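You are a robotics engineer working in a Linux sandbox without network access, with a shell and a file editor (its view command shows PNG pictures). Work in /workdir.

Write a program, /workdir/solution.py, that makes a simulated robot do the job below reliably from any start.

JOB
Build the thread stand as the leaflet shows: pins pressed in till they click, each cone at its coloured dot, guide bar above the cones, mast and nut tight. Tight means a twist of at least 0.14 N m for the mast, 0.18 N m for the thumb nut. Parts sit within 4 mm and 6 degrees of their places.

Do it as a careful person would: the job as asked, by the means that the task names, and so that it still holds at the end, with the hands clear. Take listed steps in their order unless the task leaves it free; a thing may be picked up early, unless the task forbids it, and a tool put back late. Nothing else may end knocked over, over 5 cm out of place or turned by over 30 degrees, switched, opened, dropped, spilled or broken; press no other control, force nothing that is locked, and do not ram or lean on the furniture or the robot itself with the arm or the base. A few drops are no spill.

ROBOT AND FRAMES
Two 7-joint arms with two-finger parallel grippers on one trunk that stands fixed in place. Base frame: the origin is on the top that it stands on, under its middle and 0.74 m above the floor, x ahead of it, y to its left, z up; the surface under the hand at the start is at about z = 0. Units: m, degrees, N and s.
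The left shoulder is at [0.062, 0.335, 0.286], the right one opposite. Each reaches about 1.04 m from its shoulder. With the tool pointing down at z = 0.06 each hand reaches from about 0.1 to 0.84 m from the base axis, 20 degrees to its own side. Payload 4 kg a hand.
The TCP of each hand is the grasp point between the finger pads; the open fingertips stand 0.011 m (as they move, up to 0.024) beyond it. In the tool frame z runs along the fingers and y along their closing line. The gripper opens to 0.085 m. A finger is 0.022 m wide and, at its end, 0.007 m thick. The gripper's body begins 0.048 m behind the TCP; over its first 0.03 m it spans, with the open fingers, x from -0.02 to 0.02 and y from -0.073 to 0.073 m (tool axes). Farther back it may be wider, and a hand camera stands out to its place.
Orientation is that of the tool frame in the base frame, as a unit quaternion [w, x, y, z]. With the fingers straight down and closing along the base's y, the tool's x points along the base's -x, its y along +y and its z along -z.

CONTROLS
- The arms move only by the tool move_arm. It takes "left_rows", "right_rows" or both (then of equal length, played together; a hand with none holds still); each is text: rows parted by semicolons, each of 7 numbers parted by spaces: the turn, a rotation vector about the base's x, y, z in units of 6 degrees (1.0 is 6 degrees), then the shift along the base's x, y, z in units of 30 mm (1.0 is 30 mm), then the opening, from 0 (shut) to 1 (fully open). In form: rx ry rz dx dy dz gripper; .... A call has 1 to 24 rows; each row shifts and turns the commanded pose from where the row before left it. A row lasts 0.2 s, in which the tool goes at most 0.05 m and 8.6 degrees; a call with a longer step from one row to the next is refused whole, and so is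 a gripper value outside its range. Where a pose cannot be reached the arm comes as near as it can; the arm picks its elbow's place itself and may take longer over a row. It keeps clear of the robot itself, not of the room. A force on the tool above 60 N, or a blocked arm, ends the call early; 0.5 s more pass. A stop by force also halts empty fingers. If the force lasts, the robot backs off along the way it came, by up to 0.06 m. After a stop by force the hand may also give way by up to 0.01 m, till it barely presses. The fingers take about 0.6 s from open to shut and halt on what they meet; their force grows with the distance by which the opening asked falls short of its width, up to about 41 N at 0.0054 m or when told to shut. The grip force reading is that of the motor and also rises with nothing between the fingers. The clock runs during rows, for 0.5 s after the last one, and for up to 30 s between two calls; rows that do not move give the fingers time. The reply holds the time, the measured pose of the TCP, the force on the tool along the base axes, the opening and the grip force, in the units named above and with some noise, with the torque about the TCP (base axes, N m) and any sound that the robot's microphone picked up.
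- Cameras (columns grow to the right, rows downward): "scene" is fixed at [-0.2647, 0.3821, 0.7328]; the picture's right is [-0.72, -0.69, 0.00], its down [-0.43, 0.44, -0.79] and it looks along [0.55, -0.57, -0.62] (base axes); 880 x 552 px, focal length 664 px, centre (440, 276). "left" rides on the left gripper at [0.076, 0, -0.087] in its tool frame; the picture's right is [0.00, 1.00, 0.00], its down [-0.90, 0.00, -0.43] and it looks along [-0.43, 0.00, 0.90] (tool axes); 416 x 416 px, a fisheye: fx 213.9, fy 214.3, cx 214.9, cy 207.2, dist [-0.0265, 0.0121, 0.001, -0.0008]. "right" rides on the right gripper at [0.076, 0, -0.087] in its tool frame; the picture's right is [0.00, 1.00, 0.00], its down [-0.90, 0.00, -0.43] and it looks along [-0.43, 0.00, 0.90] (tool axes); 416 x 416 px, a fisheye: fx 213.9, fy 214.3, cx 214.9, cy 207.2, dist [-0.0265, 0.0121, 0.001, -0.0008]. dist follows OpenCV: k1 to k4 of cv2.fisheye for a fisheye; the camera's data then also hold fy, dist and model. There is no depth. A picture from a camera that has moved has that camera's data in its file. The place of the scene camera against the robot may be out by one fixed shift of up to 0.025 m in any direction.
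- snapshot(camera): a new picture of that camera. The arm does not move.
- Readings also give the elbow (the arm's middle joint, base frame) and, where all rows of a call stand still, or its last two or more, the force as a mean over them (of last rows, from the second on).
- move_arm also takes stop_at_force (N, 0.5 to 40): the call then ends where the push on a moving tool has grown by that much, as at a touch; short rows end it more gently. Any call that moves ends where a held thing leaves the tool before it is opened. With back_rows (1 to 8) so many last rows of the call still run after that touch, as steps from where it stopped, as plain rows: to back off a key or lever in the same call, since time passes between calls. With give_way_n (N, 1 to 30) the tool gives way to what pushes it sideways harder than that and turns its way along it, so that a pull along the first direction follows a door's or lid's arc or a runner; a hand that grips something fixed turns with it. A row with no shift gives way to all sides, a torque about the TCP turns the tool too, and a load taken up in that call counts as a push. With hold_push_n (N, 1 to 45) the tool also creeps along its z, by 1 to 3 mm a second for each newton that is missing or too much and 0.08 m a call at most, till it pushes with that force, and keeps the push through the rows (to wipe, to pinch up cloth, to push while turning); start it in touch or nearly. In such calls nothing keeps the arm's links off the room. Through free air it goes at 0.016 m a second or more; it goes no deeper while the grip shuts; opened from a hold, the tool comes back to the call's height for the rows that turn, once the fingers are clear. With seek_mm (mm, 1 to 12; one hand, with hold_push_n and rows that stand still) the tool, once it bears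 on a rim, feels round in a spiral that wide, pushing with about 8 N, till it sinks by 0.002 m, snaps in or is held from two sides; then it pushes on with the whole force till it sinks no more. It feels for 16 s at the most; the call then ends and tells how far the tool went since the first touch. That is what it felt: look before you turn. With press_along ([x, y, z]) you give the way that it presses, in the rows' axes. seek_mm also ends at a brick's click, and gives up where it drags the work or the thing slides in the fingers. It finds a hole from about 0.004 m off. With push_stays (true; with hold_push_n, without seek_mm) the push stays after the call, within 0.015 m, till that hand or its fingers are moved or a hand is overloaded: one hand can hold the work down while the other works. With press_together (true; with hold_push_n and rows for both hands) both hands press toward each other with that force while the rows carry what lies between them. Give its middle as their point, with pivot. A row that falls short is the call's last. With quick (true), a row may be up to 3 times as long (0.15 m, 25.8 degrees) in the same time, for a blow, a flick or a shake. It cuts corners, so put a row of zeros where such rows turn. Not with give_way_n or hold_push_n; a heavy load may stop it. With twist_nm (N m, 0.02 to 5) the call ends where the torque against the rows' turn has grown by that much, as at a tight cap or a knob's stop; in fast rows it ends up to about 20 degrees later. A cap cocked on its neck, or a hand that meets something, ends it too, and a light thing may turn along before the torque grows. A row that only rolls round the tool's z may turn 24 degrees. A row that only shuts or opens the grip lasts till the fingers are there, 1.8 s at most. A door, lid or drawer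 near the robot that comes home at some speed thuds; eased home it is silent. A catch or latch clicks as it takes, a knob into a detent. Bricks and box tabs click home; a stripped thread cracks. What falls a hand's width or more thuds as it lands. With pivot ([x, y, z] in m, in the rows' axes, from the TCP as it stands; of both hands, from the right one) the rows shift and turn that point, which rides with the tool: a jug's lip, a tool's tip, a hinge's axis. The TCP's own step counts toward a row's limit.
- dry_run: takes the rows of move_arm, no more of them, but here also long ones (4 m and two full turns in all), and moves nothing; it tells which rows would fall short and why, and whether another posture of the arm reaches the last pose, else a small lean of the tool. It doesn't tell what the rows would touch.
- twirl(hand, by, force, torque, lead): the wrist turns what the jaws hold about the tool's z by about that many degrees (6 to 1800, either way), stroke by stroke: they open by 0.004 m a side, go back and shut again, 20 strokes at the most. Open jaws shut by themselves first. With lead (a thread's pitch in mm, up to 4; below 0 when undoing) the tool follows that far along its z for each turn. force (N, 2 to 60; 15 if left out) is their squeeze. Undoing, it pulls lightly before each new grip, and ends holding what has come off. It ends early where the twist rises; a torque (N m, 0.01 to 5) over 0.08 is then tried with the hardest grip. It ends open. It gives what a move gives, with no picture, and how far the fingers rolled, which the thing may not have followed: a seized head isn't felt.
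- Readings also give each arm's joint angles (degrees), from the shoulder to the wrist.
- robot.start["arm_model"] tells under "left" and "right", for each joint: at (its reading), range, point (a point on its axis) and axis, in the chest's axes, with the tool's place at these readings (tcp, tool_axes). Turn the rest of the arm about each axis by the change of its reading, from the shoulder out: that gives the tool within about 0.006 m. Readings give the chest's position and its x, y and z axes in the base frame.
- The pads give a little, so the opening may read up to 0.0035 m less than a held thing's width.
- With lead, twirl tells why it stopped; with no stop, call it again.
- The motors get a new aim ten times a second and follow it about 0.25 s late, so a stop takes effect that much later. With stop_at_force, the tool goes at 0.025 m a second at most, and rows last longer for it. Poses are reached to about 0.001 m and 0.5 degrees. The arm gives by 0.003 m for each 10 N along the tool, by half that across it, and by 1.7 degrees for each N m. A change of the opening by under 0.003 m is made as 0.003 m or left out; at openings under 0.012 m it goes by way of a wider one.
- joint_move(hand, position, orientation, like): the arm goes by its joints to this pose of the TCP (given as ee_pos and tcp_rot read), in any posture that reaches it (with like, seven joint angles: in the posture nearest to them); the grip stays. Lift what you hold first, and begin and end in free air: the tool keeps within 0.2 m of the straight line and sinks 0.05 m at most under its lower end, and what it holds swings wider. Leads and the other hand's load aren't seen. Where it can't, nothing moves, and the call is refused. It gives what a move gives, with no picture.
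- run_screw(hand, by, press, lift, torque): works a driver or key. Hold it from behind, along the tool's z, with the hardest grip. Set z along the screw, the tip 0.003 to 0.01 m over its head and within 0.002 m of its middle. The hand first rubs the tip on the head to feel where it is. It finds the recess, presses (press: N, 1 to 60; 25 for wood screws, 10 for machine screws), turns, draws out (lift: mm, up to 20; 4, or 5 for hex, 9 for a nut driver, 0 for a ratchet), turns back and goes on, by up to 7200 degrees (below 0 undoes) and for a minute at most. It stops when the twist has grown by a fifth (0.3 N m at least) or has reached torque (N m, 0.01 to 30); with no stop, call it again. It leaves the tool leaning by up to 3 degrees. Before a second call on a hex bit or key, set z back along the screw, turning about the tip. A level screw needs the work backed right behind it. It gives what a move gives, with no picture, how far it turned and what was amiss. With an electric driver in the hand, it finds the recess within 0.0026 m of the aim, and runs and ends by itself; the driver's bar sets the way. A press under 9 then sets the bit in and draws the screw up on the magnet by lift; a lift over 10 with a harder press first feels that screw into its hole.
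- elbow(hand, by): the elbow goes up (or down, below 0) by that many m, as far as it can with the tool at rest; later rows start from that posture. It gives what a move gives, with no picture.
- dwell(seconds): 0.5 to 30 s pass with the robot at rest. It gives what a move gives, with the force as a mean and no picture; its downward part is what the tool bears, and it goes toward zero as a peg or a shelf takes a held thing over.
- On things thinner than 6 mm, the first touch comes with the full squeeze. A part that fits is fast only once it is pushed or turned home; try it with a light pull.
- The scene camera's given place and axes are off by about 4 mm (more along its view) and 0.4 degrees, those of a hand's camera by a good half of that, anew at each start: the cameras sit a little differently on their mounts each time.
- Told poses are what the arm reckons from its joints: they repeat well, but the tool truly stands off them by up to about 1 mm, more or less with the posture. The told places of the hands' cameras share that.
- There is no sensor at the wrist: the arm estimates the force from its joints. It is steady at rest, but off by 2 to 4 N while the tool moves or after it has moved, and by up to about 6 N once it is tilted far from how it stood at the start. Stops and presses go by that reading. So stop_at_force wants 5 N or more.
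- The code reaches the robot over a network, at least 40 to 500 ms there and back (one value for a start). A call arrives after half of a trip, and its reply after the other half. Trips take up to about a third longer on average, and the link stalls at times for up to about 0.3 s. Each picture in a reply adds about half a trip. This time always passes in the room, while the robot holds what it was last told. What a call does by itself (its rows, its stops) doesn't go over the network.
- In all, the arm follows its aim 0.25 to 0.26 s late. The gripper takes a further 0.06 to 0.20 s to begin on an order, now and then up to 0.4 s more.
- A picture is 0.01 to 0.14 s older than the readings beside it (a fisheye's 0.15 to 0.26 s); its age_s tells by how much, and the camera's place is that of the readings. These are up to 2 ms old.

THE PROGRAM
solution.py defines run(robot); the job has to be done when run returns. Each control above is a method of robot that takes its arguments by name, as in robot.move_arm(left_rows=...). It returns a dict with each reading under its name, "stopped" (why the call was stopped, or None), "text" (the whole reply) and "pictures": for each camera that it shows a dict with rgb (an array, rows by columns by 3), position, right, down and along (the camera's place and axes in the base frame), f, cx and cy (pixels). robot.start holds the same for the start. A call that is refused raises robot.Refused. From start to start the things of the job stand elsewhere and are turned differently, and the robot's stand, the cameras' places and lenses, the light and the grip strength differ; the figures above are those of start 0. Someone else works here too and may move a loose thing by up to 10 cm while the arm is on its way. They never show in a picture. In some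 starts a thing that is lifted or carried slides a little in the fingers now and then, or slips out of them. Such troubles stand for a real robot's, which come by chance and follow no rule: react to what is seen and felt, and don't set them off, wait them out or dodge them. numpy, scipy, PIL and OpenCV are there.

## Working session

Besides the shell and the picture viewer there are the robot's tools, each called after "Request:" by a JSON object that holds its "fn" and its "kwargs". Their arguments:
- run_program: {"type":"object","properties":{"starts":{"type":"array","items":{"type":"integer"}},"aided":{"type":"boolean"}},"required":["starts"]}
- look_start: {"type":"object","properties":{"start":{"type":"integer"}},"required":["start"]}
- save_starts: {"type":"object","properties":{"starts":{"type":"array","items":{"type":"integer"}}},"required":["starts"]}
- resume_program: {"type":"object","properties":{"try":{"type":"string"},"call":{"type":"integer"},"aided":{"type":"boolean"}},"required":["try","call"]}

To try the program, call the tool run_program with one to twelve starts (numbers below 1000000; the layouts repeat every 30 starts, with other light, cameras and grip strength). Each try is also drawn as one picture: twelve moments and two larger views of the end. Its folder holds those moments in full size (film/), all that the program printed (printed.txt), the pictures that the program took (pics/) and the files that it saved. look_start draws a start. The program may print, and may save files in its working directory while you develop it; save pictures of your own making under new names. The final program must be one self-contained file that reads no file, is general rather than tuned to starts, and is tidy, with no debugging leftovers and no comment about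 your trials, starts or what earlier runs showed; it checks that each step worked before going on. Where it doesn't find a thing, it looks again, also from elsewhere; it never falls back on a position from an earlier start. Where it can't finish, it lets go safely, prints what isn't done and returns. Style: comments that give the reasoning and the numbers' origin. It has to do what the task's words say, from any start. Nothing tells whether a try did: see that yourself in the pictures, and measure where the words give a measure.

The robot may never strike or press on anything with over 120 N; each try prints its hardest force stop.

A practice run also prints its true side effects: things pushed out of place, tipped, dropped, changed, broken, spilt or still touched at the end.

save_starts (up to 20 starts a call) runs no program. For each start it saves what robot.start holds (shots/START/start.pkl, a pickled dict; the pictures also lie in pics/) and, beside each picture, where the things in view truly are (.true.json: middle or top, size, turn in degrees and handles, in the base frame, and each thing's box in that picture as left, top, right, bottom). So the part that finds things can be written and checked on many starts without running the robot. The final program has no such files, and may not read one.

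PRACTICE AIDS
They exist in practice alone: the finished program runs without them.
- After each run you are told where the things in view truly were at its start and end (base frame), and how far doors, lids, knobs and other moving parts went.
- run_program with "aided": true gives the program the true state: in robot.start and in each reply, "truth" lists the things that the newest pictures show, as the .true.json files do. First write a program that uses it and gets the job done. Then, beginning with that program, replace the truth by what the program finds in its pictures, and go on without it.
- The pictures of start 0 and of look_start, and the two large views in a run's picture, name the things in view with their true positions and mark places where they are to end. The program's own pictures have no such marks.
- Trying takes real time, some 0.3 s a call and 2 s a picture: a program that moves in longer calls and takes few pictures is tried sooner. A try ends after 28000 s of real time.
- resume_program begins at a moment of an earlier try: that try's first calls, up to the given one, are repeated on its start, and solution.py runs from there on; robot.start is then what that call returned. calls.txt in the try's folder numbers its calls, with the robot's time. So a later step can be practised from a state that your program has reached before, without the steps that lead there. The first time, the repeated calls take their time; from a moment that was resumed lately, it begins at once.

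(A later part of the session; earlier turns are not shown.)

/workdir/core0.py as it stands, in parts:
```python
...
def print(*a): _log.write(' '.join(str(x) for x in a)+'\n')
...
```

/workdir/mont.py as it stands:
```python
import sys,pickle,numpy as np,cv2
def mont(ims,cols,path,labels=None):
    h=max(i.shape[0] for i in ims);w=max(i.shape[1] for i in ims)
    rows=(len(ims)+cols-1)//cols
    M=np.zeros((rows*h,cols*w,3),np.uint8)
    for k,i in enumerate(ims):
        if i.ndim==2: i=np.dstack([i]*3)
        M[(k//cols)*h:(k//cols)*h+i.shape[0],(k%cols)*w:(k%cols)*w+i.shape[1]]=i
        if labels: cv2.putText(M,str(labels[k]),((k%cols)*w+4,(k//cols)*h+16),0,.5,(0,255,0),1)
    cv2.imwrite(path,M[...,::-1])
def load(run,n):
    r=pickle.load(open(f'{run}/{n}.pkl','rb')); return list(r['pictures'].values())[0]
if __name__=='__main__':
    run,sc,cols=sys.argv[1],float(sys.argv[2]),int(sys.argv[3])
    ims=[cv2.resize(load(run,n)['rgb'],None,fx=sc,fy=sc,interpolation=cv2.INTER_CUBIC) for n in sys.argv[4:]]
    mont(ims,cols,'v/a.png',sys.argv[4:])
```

View /workdir/start0/pics/000_scene.png

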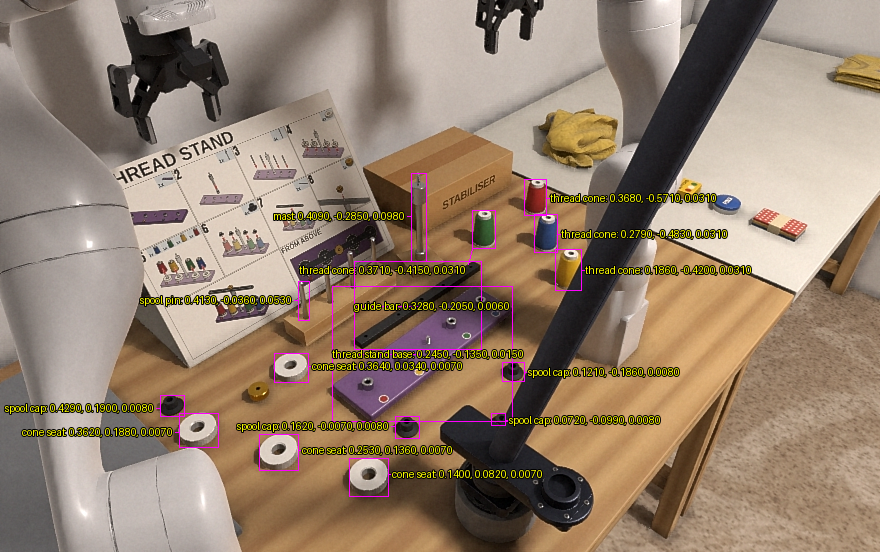

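```bash
cd /workdir; python3 mont.py runs/004_start0 1 4 a b c d e f g h i j k l; python3 lay.py | tail -32 | cut -c1-250; cat runs/004_start0/solution.py | tail -40
```

```text
mast 30 [ 3.96e-01 -3.93e-01  9.80e-02  2.50e-02  2.50e-02  1.72e-01 -1.79e+02] [ 4.68e-01 -4.50e-02  9.80e-02  2.50e-02  2.50e-02  1.72e-01  1.78e+02]
spool pin 30 [ 3.89e-01 -1.52e-01  5.30e-02  8.00e-03  8.00e-03  9.60e-02 -1.80e+02] [4.81e-01 2.02e-01 5.30e-02 8.00e-03 8.00e-03 9.60e-02 1.80e+02]
0 [-0.2647  0.3821  0.7328] 663.6 (552, 880, 3) 213.9 (416, 416, 3) fisheye 213.9 [0.5429, 0.0219, 0.3352] [0.4108, -0.5072, 0.3452] [-0.0, 0.0001, 0.2859] [-90.0]
1 [0.0761 0.0395 1.0247] 456.1 (552, 880, 3) 213.9 (416, 416, 3) fisheye 213.9 [0.5383, 0.0771, 0.3216] [0.496, -0.3822, 0.3313] [-0.0002, -0.0, 0.2858] [-92.0]
2 [-0.0479  0.0233  1.037 ] 741.8 (552, 880, 3) 213.9 (416, 416, 3) fisheye 213.9 [0.4626, 0.2848, 0.2762] [0.445, -0.1169, 0.2755] [0.0001, -0.0001, 0.2857] [64.0]
3 [ 0.0979 -0.0804  1.0555] 485.3 (552, 880, 3) 213.9 (416, 416, 3) fisheye 213.9 [0.539, -0.0711, 0.3119] [0.396, -0.5191, 0.3479] [-0.0001, -0.0, 0.2859] [-96.0]
4 [-0.2935 -0.4189  0.7048] 681.7 (552, 880, 3) 213.9 (416, 416, 3) fisheye 213.9 [0.4914, 0.5188, 0.2858] [0.3761, -0.0004, 0.3371] [-0.0, 0.0001, 0.2858] [107.0]
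5 [ 0.0966 -0.1711  1.0686] 694.8 (552, 880, 3) 213.9 (416, 416, 3) fisheye 213.9 [0.3756, 0.0159, 0.2496] [0.4507, -0.4309, 0.3112] [0.0, -0.0001, 0.2858] [-98.0]
6 [ 0.0311 -0.0613  1.0707] 712.5 (552, 880, 3) 213.9 (416, 416, 3) fisheye 213.9 [0.5432, -0.0149, 0.3275] [0.4138, -0.6284, 0.282] [-0.0, -0.0001, 0.2858] [-88.0]
7 [-0.0748  0.0851  1.3913] 758.3 (552, 880, 3) 213.9 (416, 416, 3) fisheye 213.9 [0.4782, 0.2589, 0.2413] [0.4466, -0.1094, 0.2557] [-0.0001, -0.0, 0.2857] [-94.0]
8 [0.0184 0.0101 0.9688] 462.8 (552, 880, 3) 213.9 (416, 416, 3) fisheye 213.9 [0.5374, -0.0804, 0.2951] [0.3884, -0.4924, 0.3246] [-0.0002, 0.0002, 0.2857] [-88.0]
9 [0.0754 0.0347 0.9634] 506.3 (552, 880, 3) 213.9 (416, 416, 3) fisheye 213.9 [0.5384, 0.0713, 0.3371] [0.3931, -0.3758, 0.3306] [-0.0001, 0.0002, 0.286] [-89.0]
10 [0.0212 0.0258 1.073 ] 466.0 (552, 880, 3) 213.9 (416, 416, 3) fisheye 213.9 [0.3765, -0.0013, 0.2719] [0.4359, -0.5827, 0.3309] [-0.0, 0.0, 0.2857] [-90.0]
11 [ 0.0359 -0.0599  1.0601] 747.7 (552, 880, 3) 213.9 (416, 416, 3) fisheye 213.9 [0.4195, 0.1879, 0.3235] [0.4994, -0.2151, 0.2525] [0.0001, -0.0001, 0.2858] [-87.0]
12 [ 0.0665 -0.0692  1.0588] 541.2 (552, 880, 3) 213.9 (416, 416, 3) fisheye 213.9 [0.5364, -0.0868, 0.2893] [0.4784, -0.5016, 0.2748] [0.0001, -0.0001, 0.2858] [-89.0]
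13 [-0.011  -0.1451  1.102 ] 608.6 (552, 880, 3) 213.9 (416, 416, 3) fisheye 213.9 [0.3752, -0.0274, 0.2521] [0.4141, -0.4709, 0.3326] [0.0002, 0.0, 0.2859] [91.0]
14 [-0.0989 -0.2104  1.0102] 703.0 (552, 880, 3) 213.9 (416, 416, 3) fisheye 213.9 [0.3764, -0.0102, 0.2716] [0.4696, -0.573, 0.3212] [0.0001, -0.0001, 0.2856] [-90.0]
15 [-0.0326 -0.2311  1.06  ] 588.4 (552, 880, 3) 213.9 (416, 416, 3) fisheye 213.9 [0.371, -0.0593, 0.2638] [0.4658, -0.5912, 0.2539] [0.0001, 0.0, 0.2858] [-90.0]
16 [0.0303 0.0838 1.0385] 475.9 (552, 880, 3) 213.9 (416, 416, 3) fisheye 213.9 [0.5429, -0.0235, 0.3064] [0.4414, -0.5558, 0.3319] [-0.0001, -0.0, 0.2858] [-92.0]
17 [ 0.0618 -0.164   1.0499] 758.3 (552, 880, 3) 213.9 (416, 416, 3) fisheye 213.9 [0.3759, -0.0065, 0.2397] [0.3969, -0.3703, 0.3454] [-0.0, 0.0, 0.2856] [-87.0]
18 [-0.0622 -0.2919  1.0328] 686.2 (552, 880, 3) 213.9 (416, 416, 3) fisheye 213.9 [0.5432, -0.0022, 0.3029] [0.5185, -0.4889, 0.3034] [-0.0, 0.0001, 0.2858] [-92.0]
19 [0.0255 0.0697 1.0376] 498.4 (552, 880, 3) 213.9 (416, 416, 3) fisheye 213.9 [0.4512, 0.0887, 0.2957] [0.4353, -0.3257, 0.2829] [-0.0002, 0.0002, 0.2859] [101.0]
20 [-7.500e-03 -3.000e-04  9.923e-01] 613.5 (552, 880, 3) 213.9 (416, 416, 3) fisheye 213.9 [0.453, -0.0792, 0.3089] [0.4767, -0.5211, 0.2404] [-0.0001, 0.0001, 0.2858] [-89.0]
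21 [ 0.0293 -0.0535  1.0574] 594.8 (552, 880, 3) 213.9 (416, 416, 3) fisheye 213.9 [0.5421, -0.0356, 0.2891] [0.3803, -0.4983, 0.31] [0.0, -0.0002, 0.2858] [-87.0]
22 [-0.0796 -0.1725  1.0744] 705.5 (552, 880, 3) 213.9 (416, 416, 3) fisheye 213.9 [0.3723, -0.0549, 0.2789] [0.4467, -0.473, 0.3481] [-0.0002, -0.0001, 0.286] [84.0]
23 [ 0.0388 -0.1177  1.1358] 584.8 (552, 880, 3) 213.9 (416, 416, 3) fisheye 213.9 [0.5381, -0.0778, 0.2898] [0.4234, -0.6219, 0.2817] [0.0001, 0.0001, 0.2857] [-90.0]
24 [-0.1628  0.3118  0.9063] 657.8 (552, 880, 3) 213.9 (416, 416, 3) fisheye 213.9 [0.3762, -0.0094, 0.2697] [0.3992, -0.4914, 0.3148] [-0.0001, 0.0001, 0.286] [-85.0]
25 [0.076  0.0033 1.0038] 575.1 (552, 880, 3) 213.9 (416, 416, 3) fisheye 213.9 [0.4591, 0.0296, 0.2451] [0.4449, -0.5072, 0.2901] [-0.0, -0.0001, 0.2856] [-87.0]
26 [0.0761 0.0551 1.0402] 414.8 (552, 880, 3) 213.9 (416, 416, 3) fisheye 213.9 [0.5432, -0.0112, 0.322] [0.5129, -0.506, 0.2416] [0.0001, -0.0001, 0.2859] [-90.0]
27 [-0.0951  0.188   1.0434] 507.0 (552, 880, 3) 213.9 (416, 416, 3) fisheye 213.9 [0.4139, 0.2012, 0.2928] [0.4532, -0.0801, 0.3302] [-0.0002, 0.0, 0.2858] [-91.0]
28 [-0.0686  0.037   1.0106] 598.6 (552, 880, 3) 213.9 (416, 416, 3) fisheye 213.9 [0.4664, 0.2791, 0.2927] [0.4389, -0.1375, 0.3442] [-0.0001, 0.0001, 0.2859] [-89.0]
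29 [-0.1225 -0.4344  1.3147] 758.3 (552, 880, 3) 213.9 (416, 416, 3) fisheye 213.9 [0.3763, 0.0031, 0.262] [0.3925, -0.376, 0.3335] [0.0, 0.0001, 0.2858] [-92.0]
            t=time.time()
            s.last=s.r.move_arm(**{h+'_rows':';'.join(rows[i:i+24])},**kw)
        s.cmd[h]=(np.array(p,float),R); s.g[h]=g
        if show: s.show(h,f'go {np.round(p,4)} {kw} rt={time.time()-t:.1f}')
        if s.last['stopped']: s.sync(h)
        return s.last
    def show(s,h,tag=''):
        r=s.last
        print(tag,'| t',r['clock'],r[h+'_ee_pos'],r[h+'_tcp_rot'],'F',r[h+'_wrist_force'],'T',r[h+'_wrist_torque'],'w',r[h+'_width'],r[h+'_gripper_force'],'J',r[h+'_joint angles'],'stop',r['stopped'],list(r.get('pictures',{})))
    def snap(s,c,name):
        t=time.time()
        s.last=s.r.dwell(seconds=.5)
        r=s.r.snapshot(camera=c); r['read']=s.last; pickle.dump(r,open(f'{name}.pkl','wb')); s.show(c if c!='scene' else 'left',f'snap {name} {time.time()-t:.1f}'); return r
    def truth(s,name): return [t for t in s.r.start['truth'] if t['name']==name]
def run(robot):
    b=B(robot)
    print(os.getcwd(), os.listdir('.'), [m for m in dir(robot) if not m.startswith('_')])
    r=b.go('left',[.40,.25,.30],down(0))
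    print(robot.dry_run(right_rows='0 0 0 -12 15 -5 1')['text'])
    r=b.go('right',[.245,-.135,.25],down(0))
    r=b.snap('right','a'); print(r['text'],r.keys())
    b.go('right',[.245,-.135,.08],down(0)); b.snap('right','b')
    b.go('right',[.245,-.135,.045],down(0)); b.snap('right','c')
    b.go('right',[.328,-.205,.06],down(0)); b.snap('right','d')
    b.go('right',[.328,-.205,.22],down(0));
    b.go('right',[.409,-.285,.22],down(0)); b.snap('right','e')
    b.go('right',[.35,-.285,.22],down(0));
    b.go('right',[.35,-.285,.13],down(0,-45)); b.snap('right','f')
    b.go('right',[.35,-.285,.05],down(0,-45)); b.snap('right','g')
    b.go('right',[.33,-.285,.25],down(0))
    b.go('right',[.371,-.415,.25],down(0))
    b.go('right',[.371,-.415,.09],down(0)); b.snap('right','h')
    b.go('left',[.33,.12,.05],down(0)); b.snap('left','i')
    b.go('left',[.33,.12,.2],down(0));
    b.go('left',[.413,-.036,.2],down(0)); b.snap('left','j')
    b.go('left',[.413,-.036,.12],down(0)); b.snap('left','k')
    b.go('left',[.413,-.036,.2],down(0));
    b.go('left',[.162,-.007,.2],down(-60)); b.snap('left','l')
    b.go('left',[.162,-.007,.04],down(-60)); b.snap('left','m')
    b.snap('scene','n')
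```

View /workdir/v/a.png

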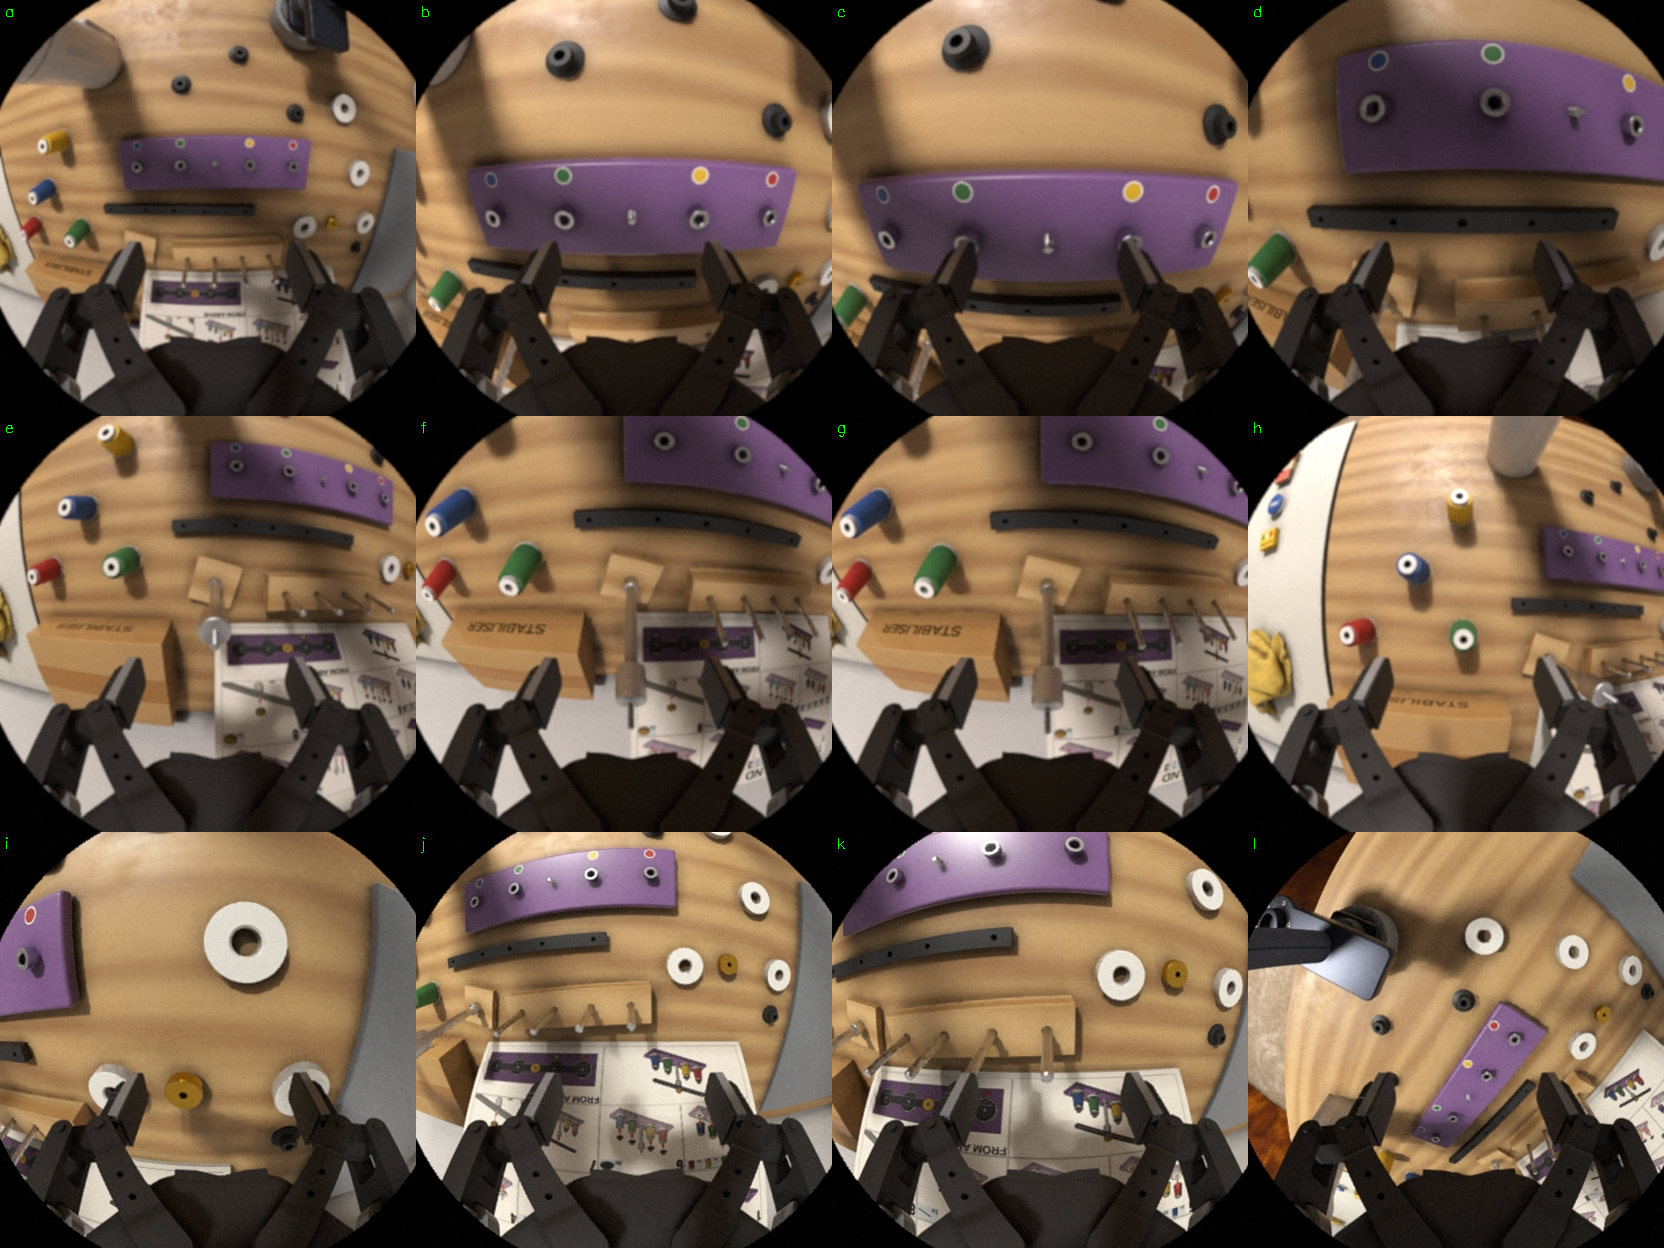

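View /workdir/v/lay.png

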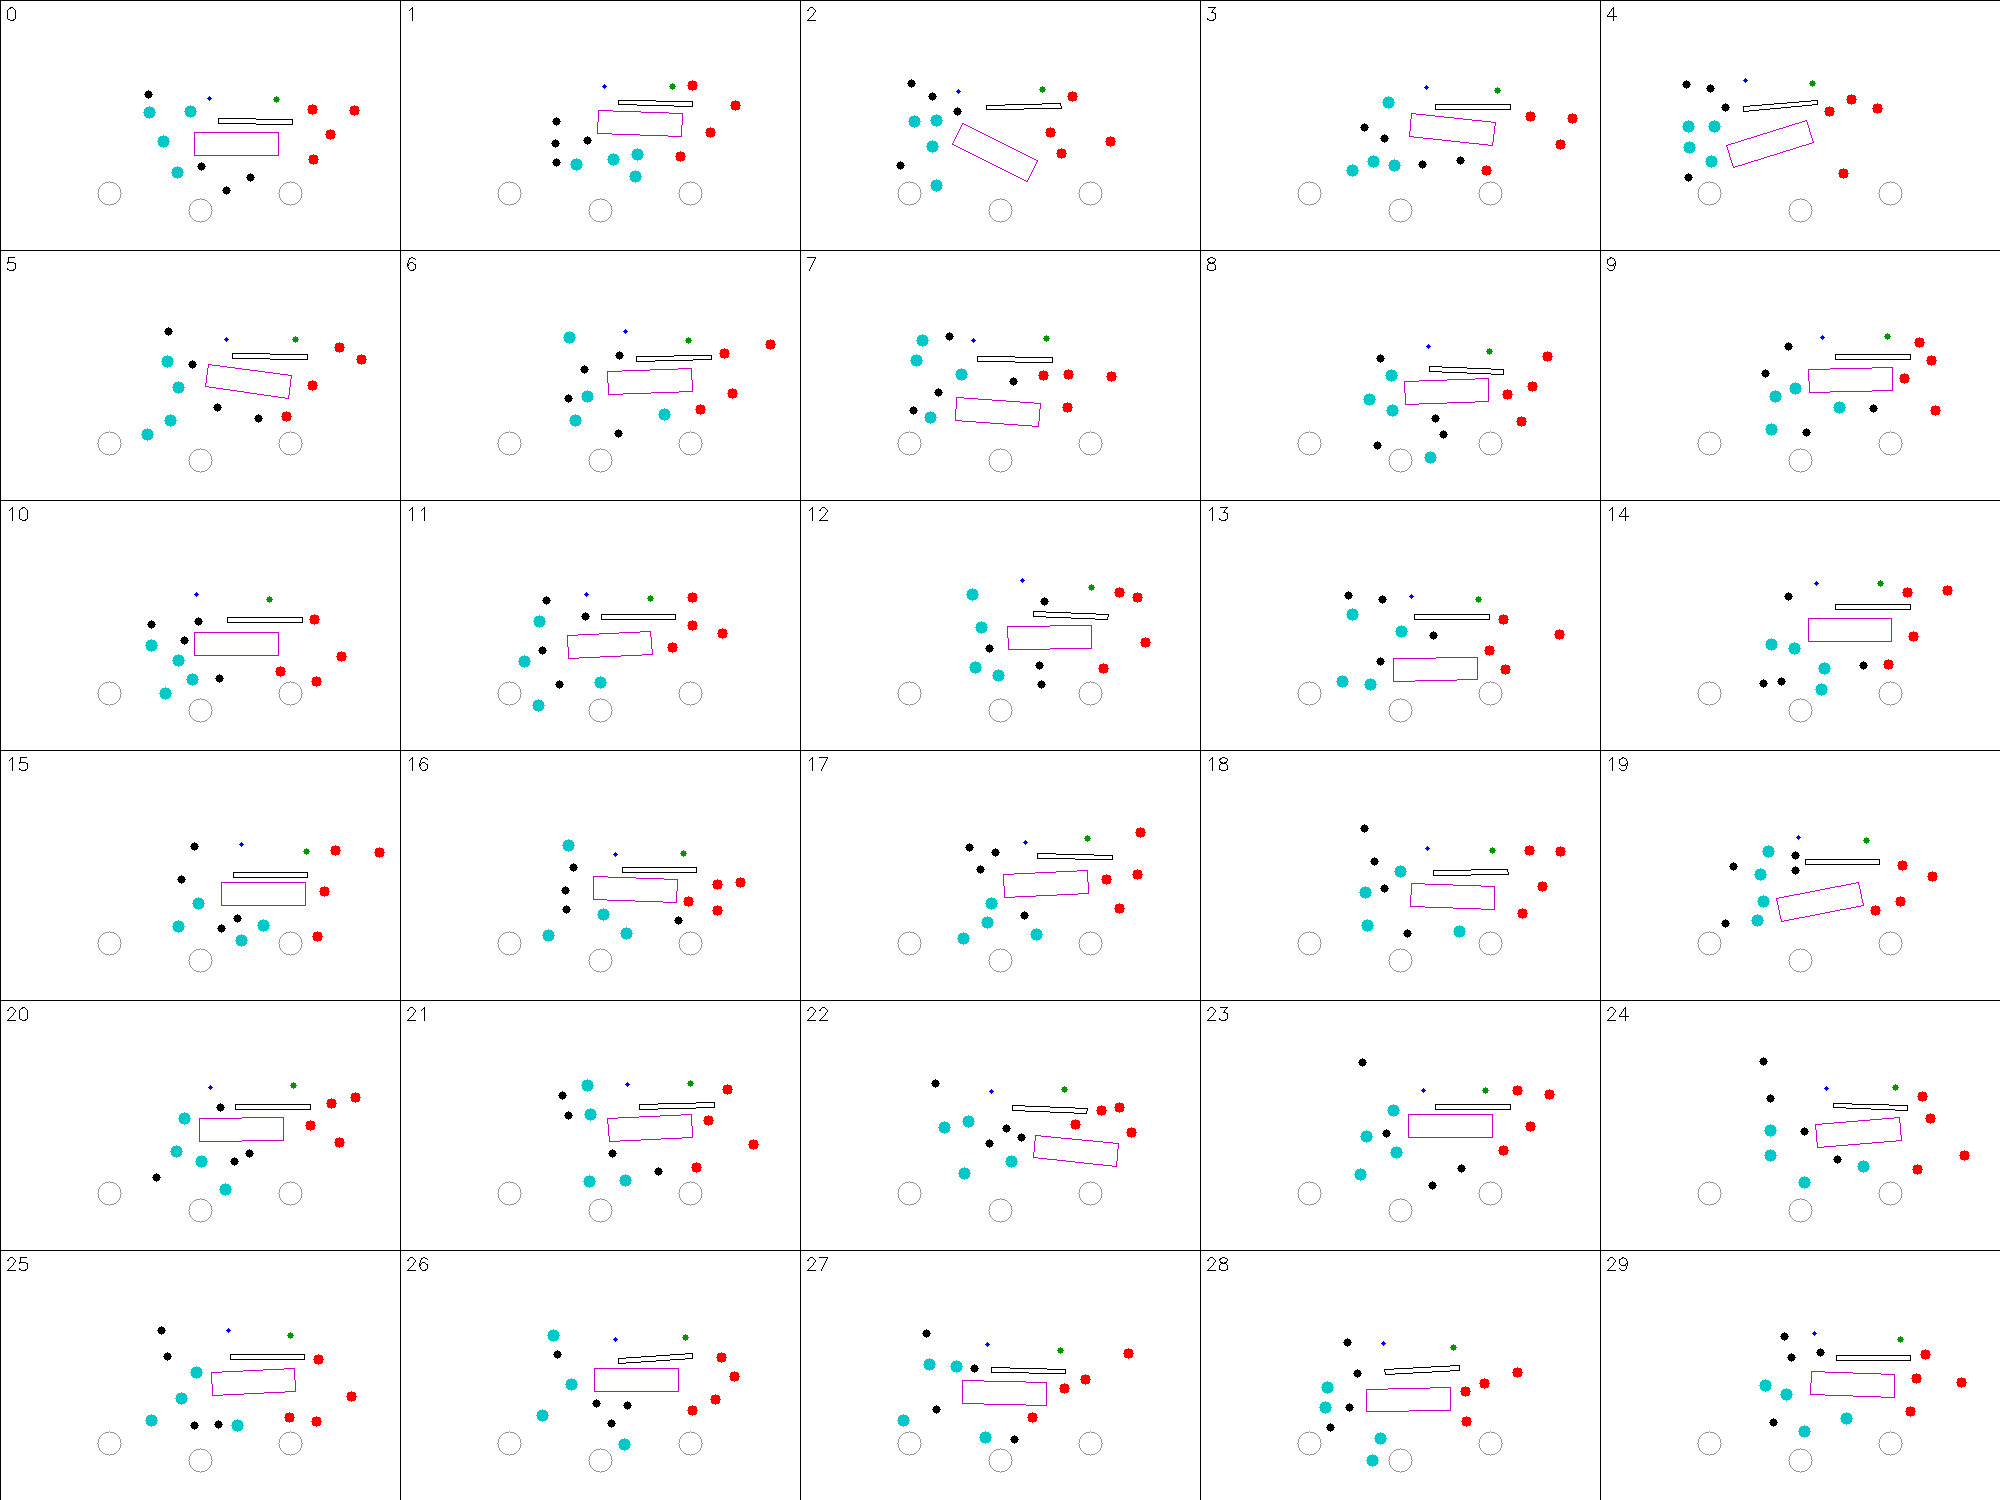

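```bash
cd /workdir; cat > /tmp/fk.py <<'E'
import pickle,numpy as np
from scipy.spatial.transform import Rotation as Rot
def Rz(a): return Rot.from_euler('z',a,degrees=True).as_matrix()
def Ry(a): return Rot.from_euler('y',a,degrees=True).as_matrix()
E_=[]
for s in range(30):
    d=pickle.load(open(f'shots/{s}/start.pkl','rb'))
    for h,g in(('left',1),('right',-1)):
        q=d[h+'_joint angles']
        R2=Rz(-g*q[0])@Ry(q[1]);E=np.array([.06,.33*g,.2858])+.4208*R2[:,2]
        R4=R2@Rz(g*q[2])@Ry(q[3]);W=E+.3143*R4[:,2]
        R=R4@Rz(g*q[4])@Ry(q[5])@Rz(g*q[6])@np.diag([-1,-1,1])
        E_.append(np.r_[(W+.3095*R[:,2]-d[h+'_ee_pos'])*1000,(E-d[h+'_elbow'])*1000])
E_=np.array(E_);print(E_[0::2].mean(0).round(1),E_[1::2].mean(0).round(1),E_.std(0).round(1),abs(E_).max(0).round(1))
d=pickle.load(open('shots/0/start.pkl','rb'))
print(d['arm_model']['left']); print({k:v for k,v in d['pictures']['left'].items() if k!='rgb'})
E
python3 /tmp/fk.py
python3 - <<'E'
import pickle,numpy as np,cv2,sys
sys.path.insert(0,'/workdir')
from mont import mont
ims=[cv2.resize(pickle.load(open(f'/workdir/shots/{s}/start.pkl','rb'))['pictures']['left']['rgb'],None,fx=.75,fy=.75,interpolation=cv2.INTER_AREA) for s in range(30)]
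mont(ims,6,'/workdir/v/a.png',list(range(30)))
E
```

```text
[ 3.3 -0.  -1.8 -0.8 -5.2 -0.8] [-3.8 -0.3  0.3 -2.5  4.7  0.2] [6.6 2.9 3.2 4.4 5.8 1.6] [15.8 12.2  8.3 13.1  7.5  4. ]
{'at': [23.78, 39.71, -22.23, 46.45, 14.01, 95.74, 140.25], 'range': [[-175.0, 175.0], [-126.0, 126.0], [-175.0, 175.0], [2.0, 145.0], [-175.0, 175.0], [-117.0, 117.0], [-175.0, 175.0]], 'point': [[0.06, 0.33, -0.1283], [0.0622, 0.3349, 0.0], [0.1877, 0.2866, 0.1619], [0.3067, 0.2277, 0.3253], [0.4619, 0.0904, 0.3479], [0.5428, 0.0228, 0.3587], [0.5428, 0.0224, 0.1912]], 'axis': [[0.0, 0.0, -1.0], [0.4032, 0.9151, 0.0], [0.5846, -0.2576, 0.7693], [0.6396, 0.7297, -0.2417], [0.7646, -0.6365, 0.1014], [0.6399, 0.7685, -0.0009], [0.0005, -0.0016, -1.0]], 'slides': [False, False, False, False, False, False, False], 'tcp': [0.5429, 0.0222, 0.0492], 'tool_axes': [[-1.0, 0.0006, -0.0005], [0.0006, 1.0, -0.0016], [0.0005, -0.0016, -1.0]]}
{'position': array([0.4677, 0.0223, 0.4223]), 'right': array([ 2.e-03,  1.e+00, -9.e-04]), 'down': array([ 0.9024, -0.0014,  0.431 ]), 'along': array([ 0.431 , -0.0017, -0.9024]), 'f': 213.9, 'cx': 214.9, 'cy': 207.2, 'fy': 214.3, 'dist': array([-0.0265,  0.0121,  0.001 , -0.0008]), 'model': 'fisheye', 'age_s': 0.184}
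```

View /workdir/v/a.png

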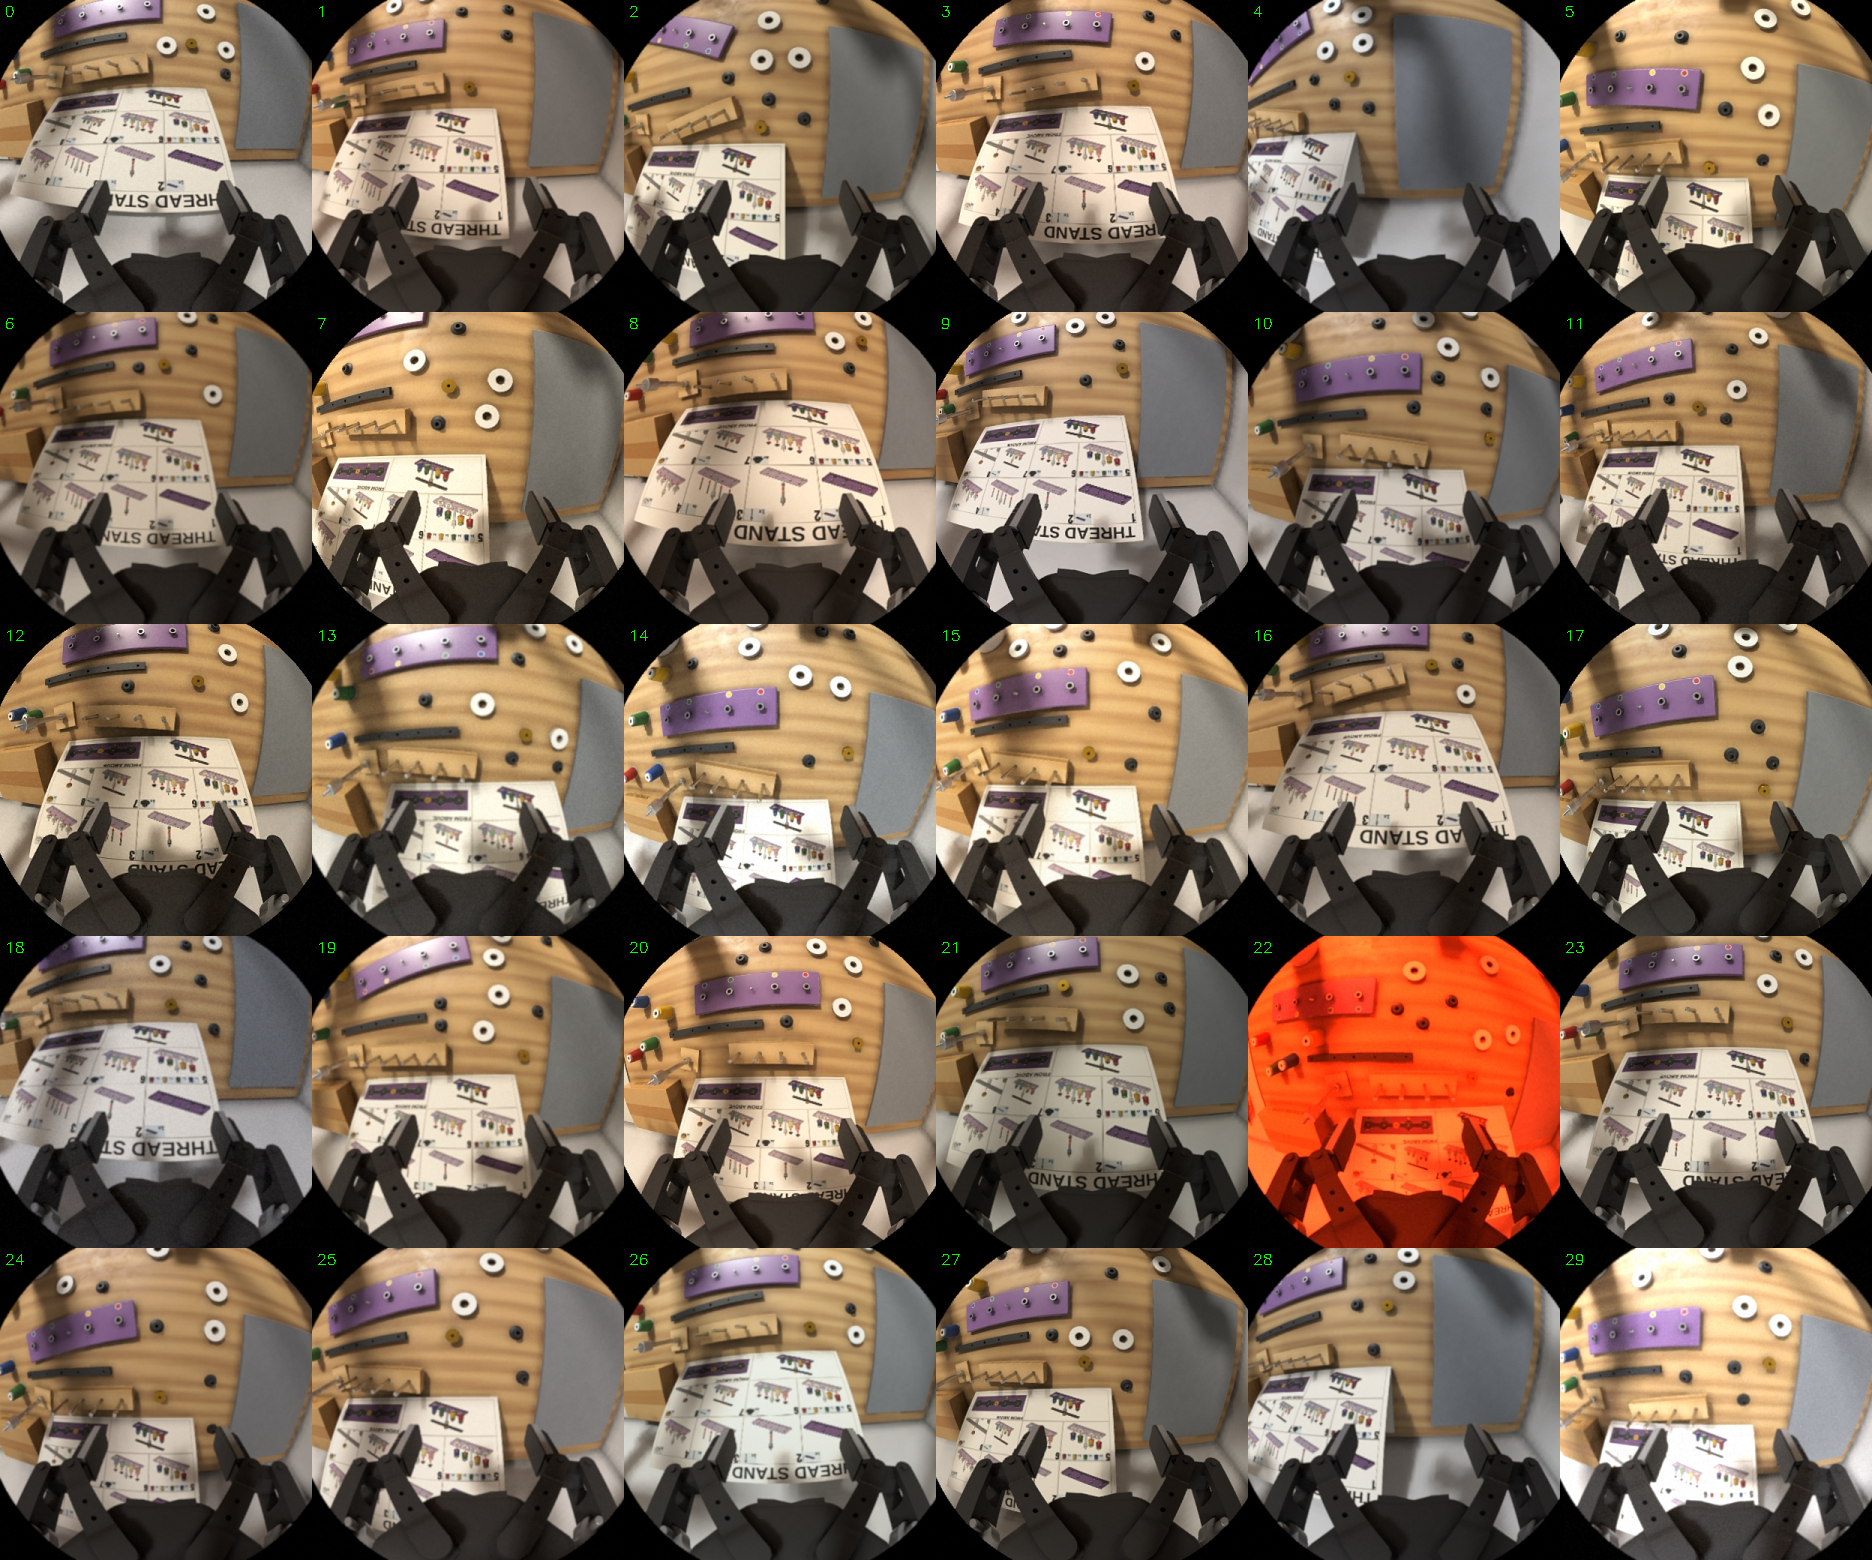

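Request:
{"fn": "save_starts", "kwargs": {"starts": [30,31,32,33,34,35,36,37,38,39,40,41,42,43,44,45,46,47,48,52]}}

```text
shots/30: start.pkl, pics/000_scene.true.json, pics/000_right.true.json, pics/000_left.true.json
shots/31: start.pkl, pics/000_scene.true.json, pics/000_right.true.json, pics/000_left.true.json
shots/32: start.pkl, pics/000_scene.true.json, pics/000_right.true.json, pics/000_left.true.json
shots/33: start.pkl, pics/000_scene.true.json, pics/000_right.true.json, pics/000_left.true.json
shots/34: start.pkl, pics/000_scene.true.json, pics/000_right.true.json, pics/000_left.true.json
shots/35: start.pkl, pics/000_scene.true.json, pics/000_right.true.json, pics/000_left.true.json
shots/36: start.pkl, pics/000_scene.true.json, pics/000_right.true.json, pics/000_left.true.json
shots/37: start.pkl, pics/000_scene.true.json, pics/000_right.true.json, pics/000_left.true.json
shots/38: start.pkl, pics/000_scene.true.json, pics/000_right.true.json, pics/000_left.true.json
shots/39: start.pkl, pics/000_scene.true.json, pics/000_right.true.json, pics/000_left.true.json
shots/40: start.pkl, pics/000_scene.true.json, pics/000_right.true.json, pics/000_left.true.json
shots/41: start.pkl, pics/000_scene.true.json, pics/000_right.true.json, pics/000_left.true.json
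shots/42: start.pkl, pics/000_scene.true.json, pics/000_right.true.json, pics/000_left.true.json
shots/43: start.pkl, pics/000_scene.true.json, pics/000_right.true.json, pics/000_left.true.json
shots/44: start.pkl, pics/000_scene.true.json, pics/000_right.true.json, pics/000_left.true.json
shots/45: start.pkl, pics/000_scene.true.json, pics/000_right.true.json, pics/000_left.true.json
shots/46: start.pkl, pics/000_scene.true.json, pics/000_right.true.json, pics/000_left.true.json
shots/47: start.pkl, pics/000_scene.true.json, pics/000_right.true.json, pics/000_left.true.json
shots/48: start.pkl, pics/000_scene.true.json, pics/000_right.true.json, pics/000_left.true.json
shots/52: start.pkl, pics/000_scene.true.json, pics/000_right.true.json, pics/000_left.true.json
```

```bash
cd /workdir; python3 - <<'E'
import pickle,numpy as np,cv2,sys
from mont import mont
p=pickle.load(open('shots/22/start.pkl','rb'))['pictures']
ims=[cv2.resize(p['scene']['rgb'],(663,416)),p['left']['rgb'],p['right']['rgb']]
for c in ('left','right'):
    im=p[c]['rgb']; print(im[100:200,100:300].reshape(-1,3).mean(0),(im[...,0]==255).mean())
    for k in range(3): ims.append(np.clip(im[...,k]*(200/np.percentile(im[...,k],97)),0,255).astype(np.uint8))
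mont(ims,3,'v/a.png')
E
```

```text
[240.4103   73.63675  18.595  ] 0.34112657174556216
[121.15035 103.1831   76.1805 ] 0.0
```

View /workdir/v/a.png

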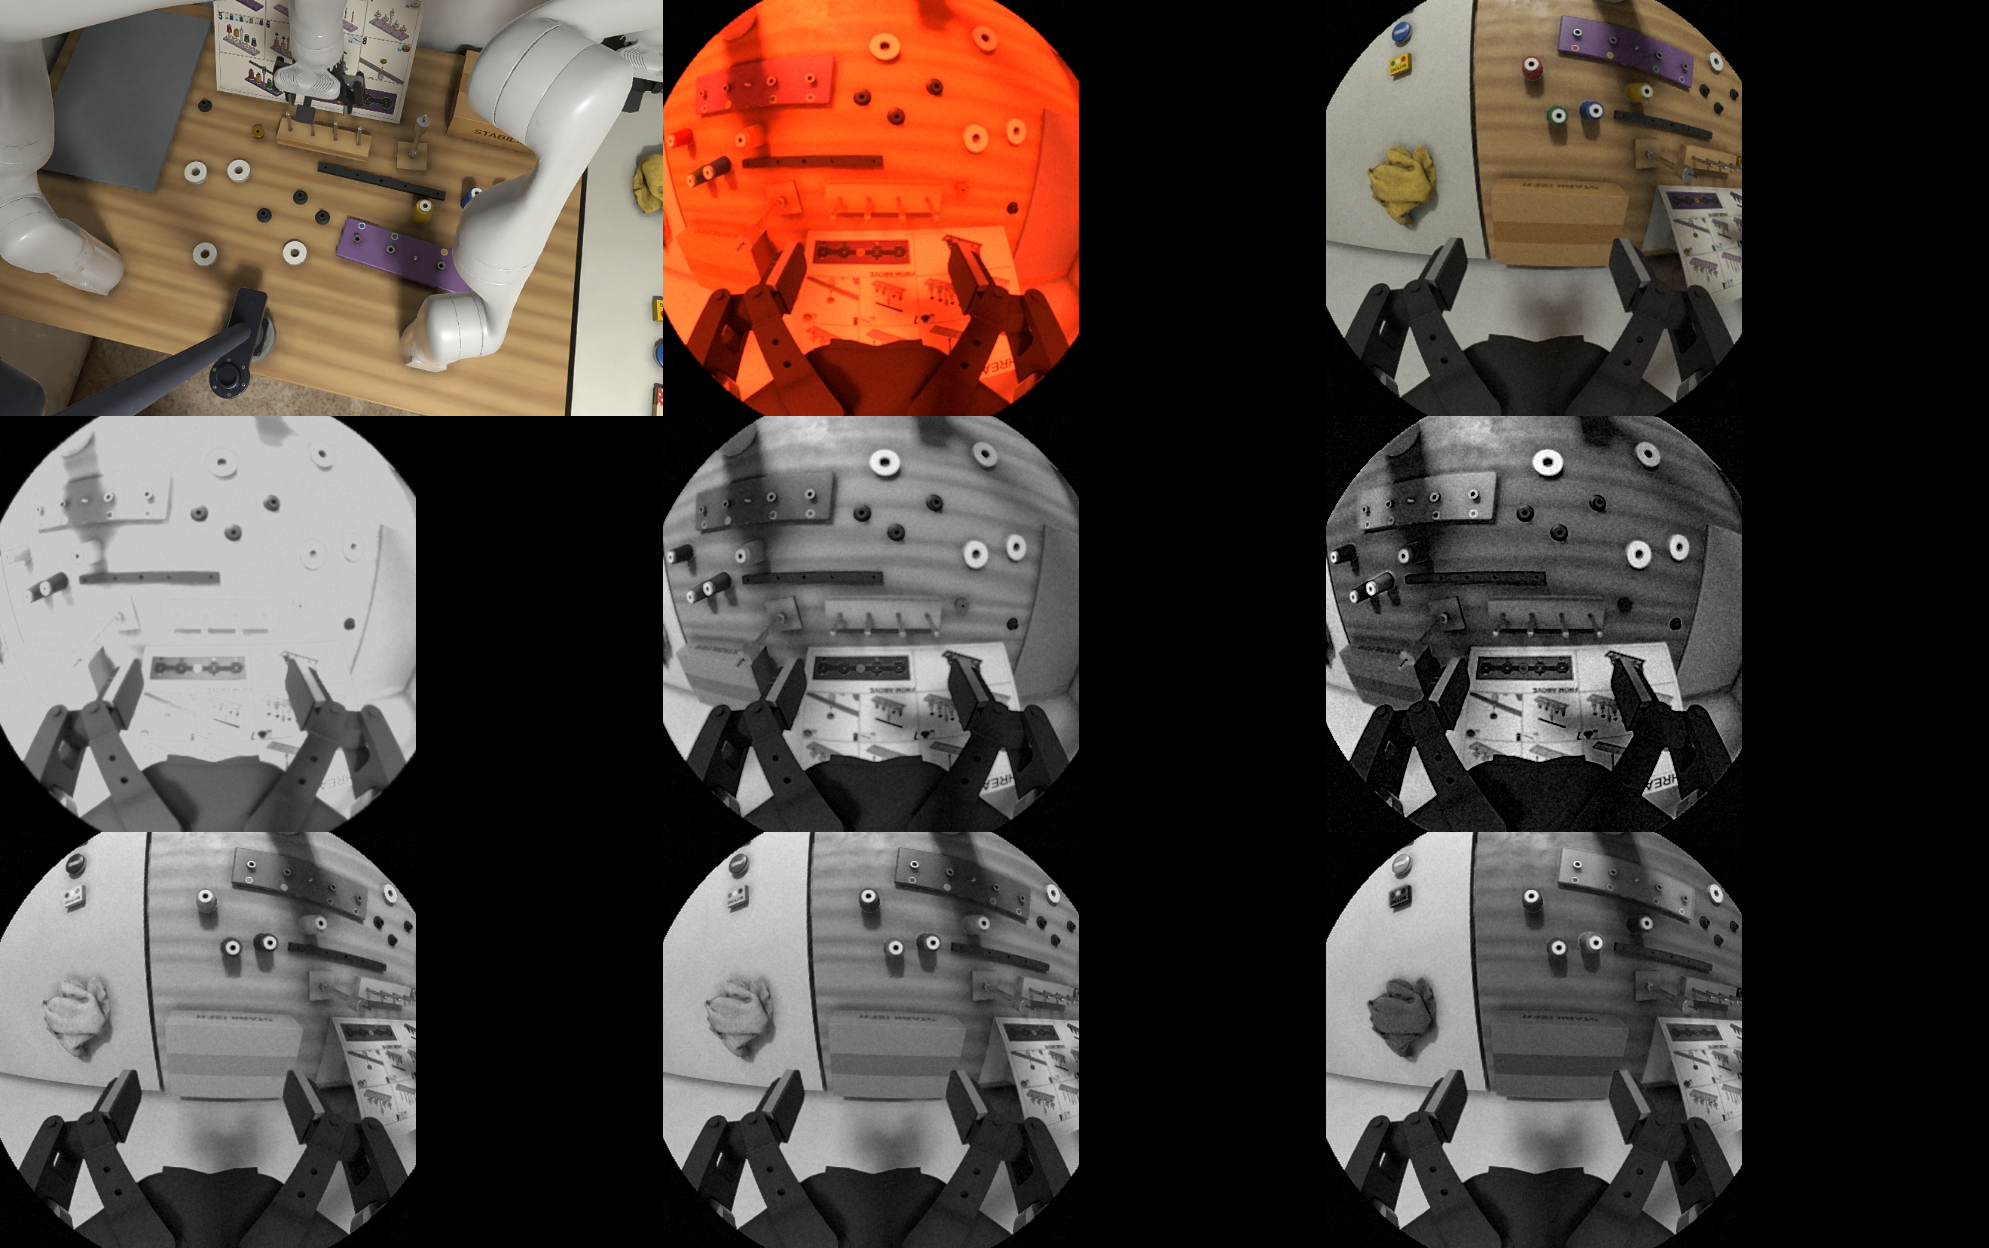

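```bash
cd /workdir; python3 - <<'E'
import pickle,numpy as np,cv2,sys,os
from mont import mont
S=sorted(int(s) for s in os.listdir('shots'))
ims=[];lab=[]
for s in S:
    p=pickle.load(open(f'shots/{s}/start.pkl','rb'))['pictures']
    for c in ('left','right'):
        if s<30 and c=='left': continue
        ims.append(cv2.resize(p[c]['rgb'][:300],(180,130),interpolation=cv2.INTER_AREA)); lab.append(f'{s}{c[0]}')
mont(ims,10,'v/a.png',lab)
E
```

```text
(no output)
```

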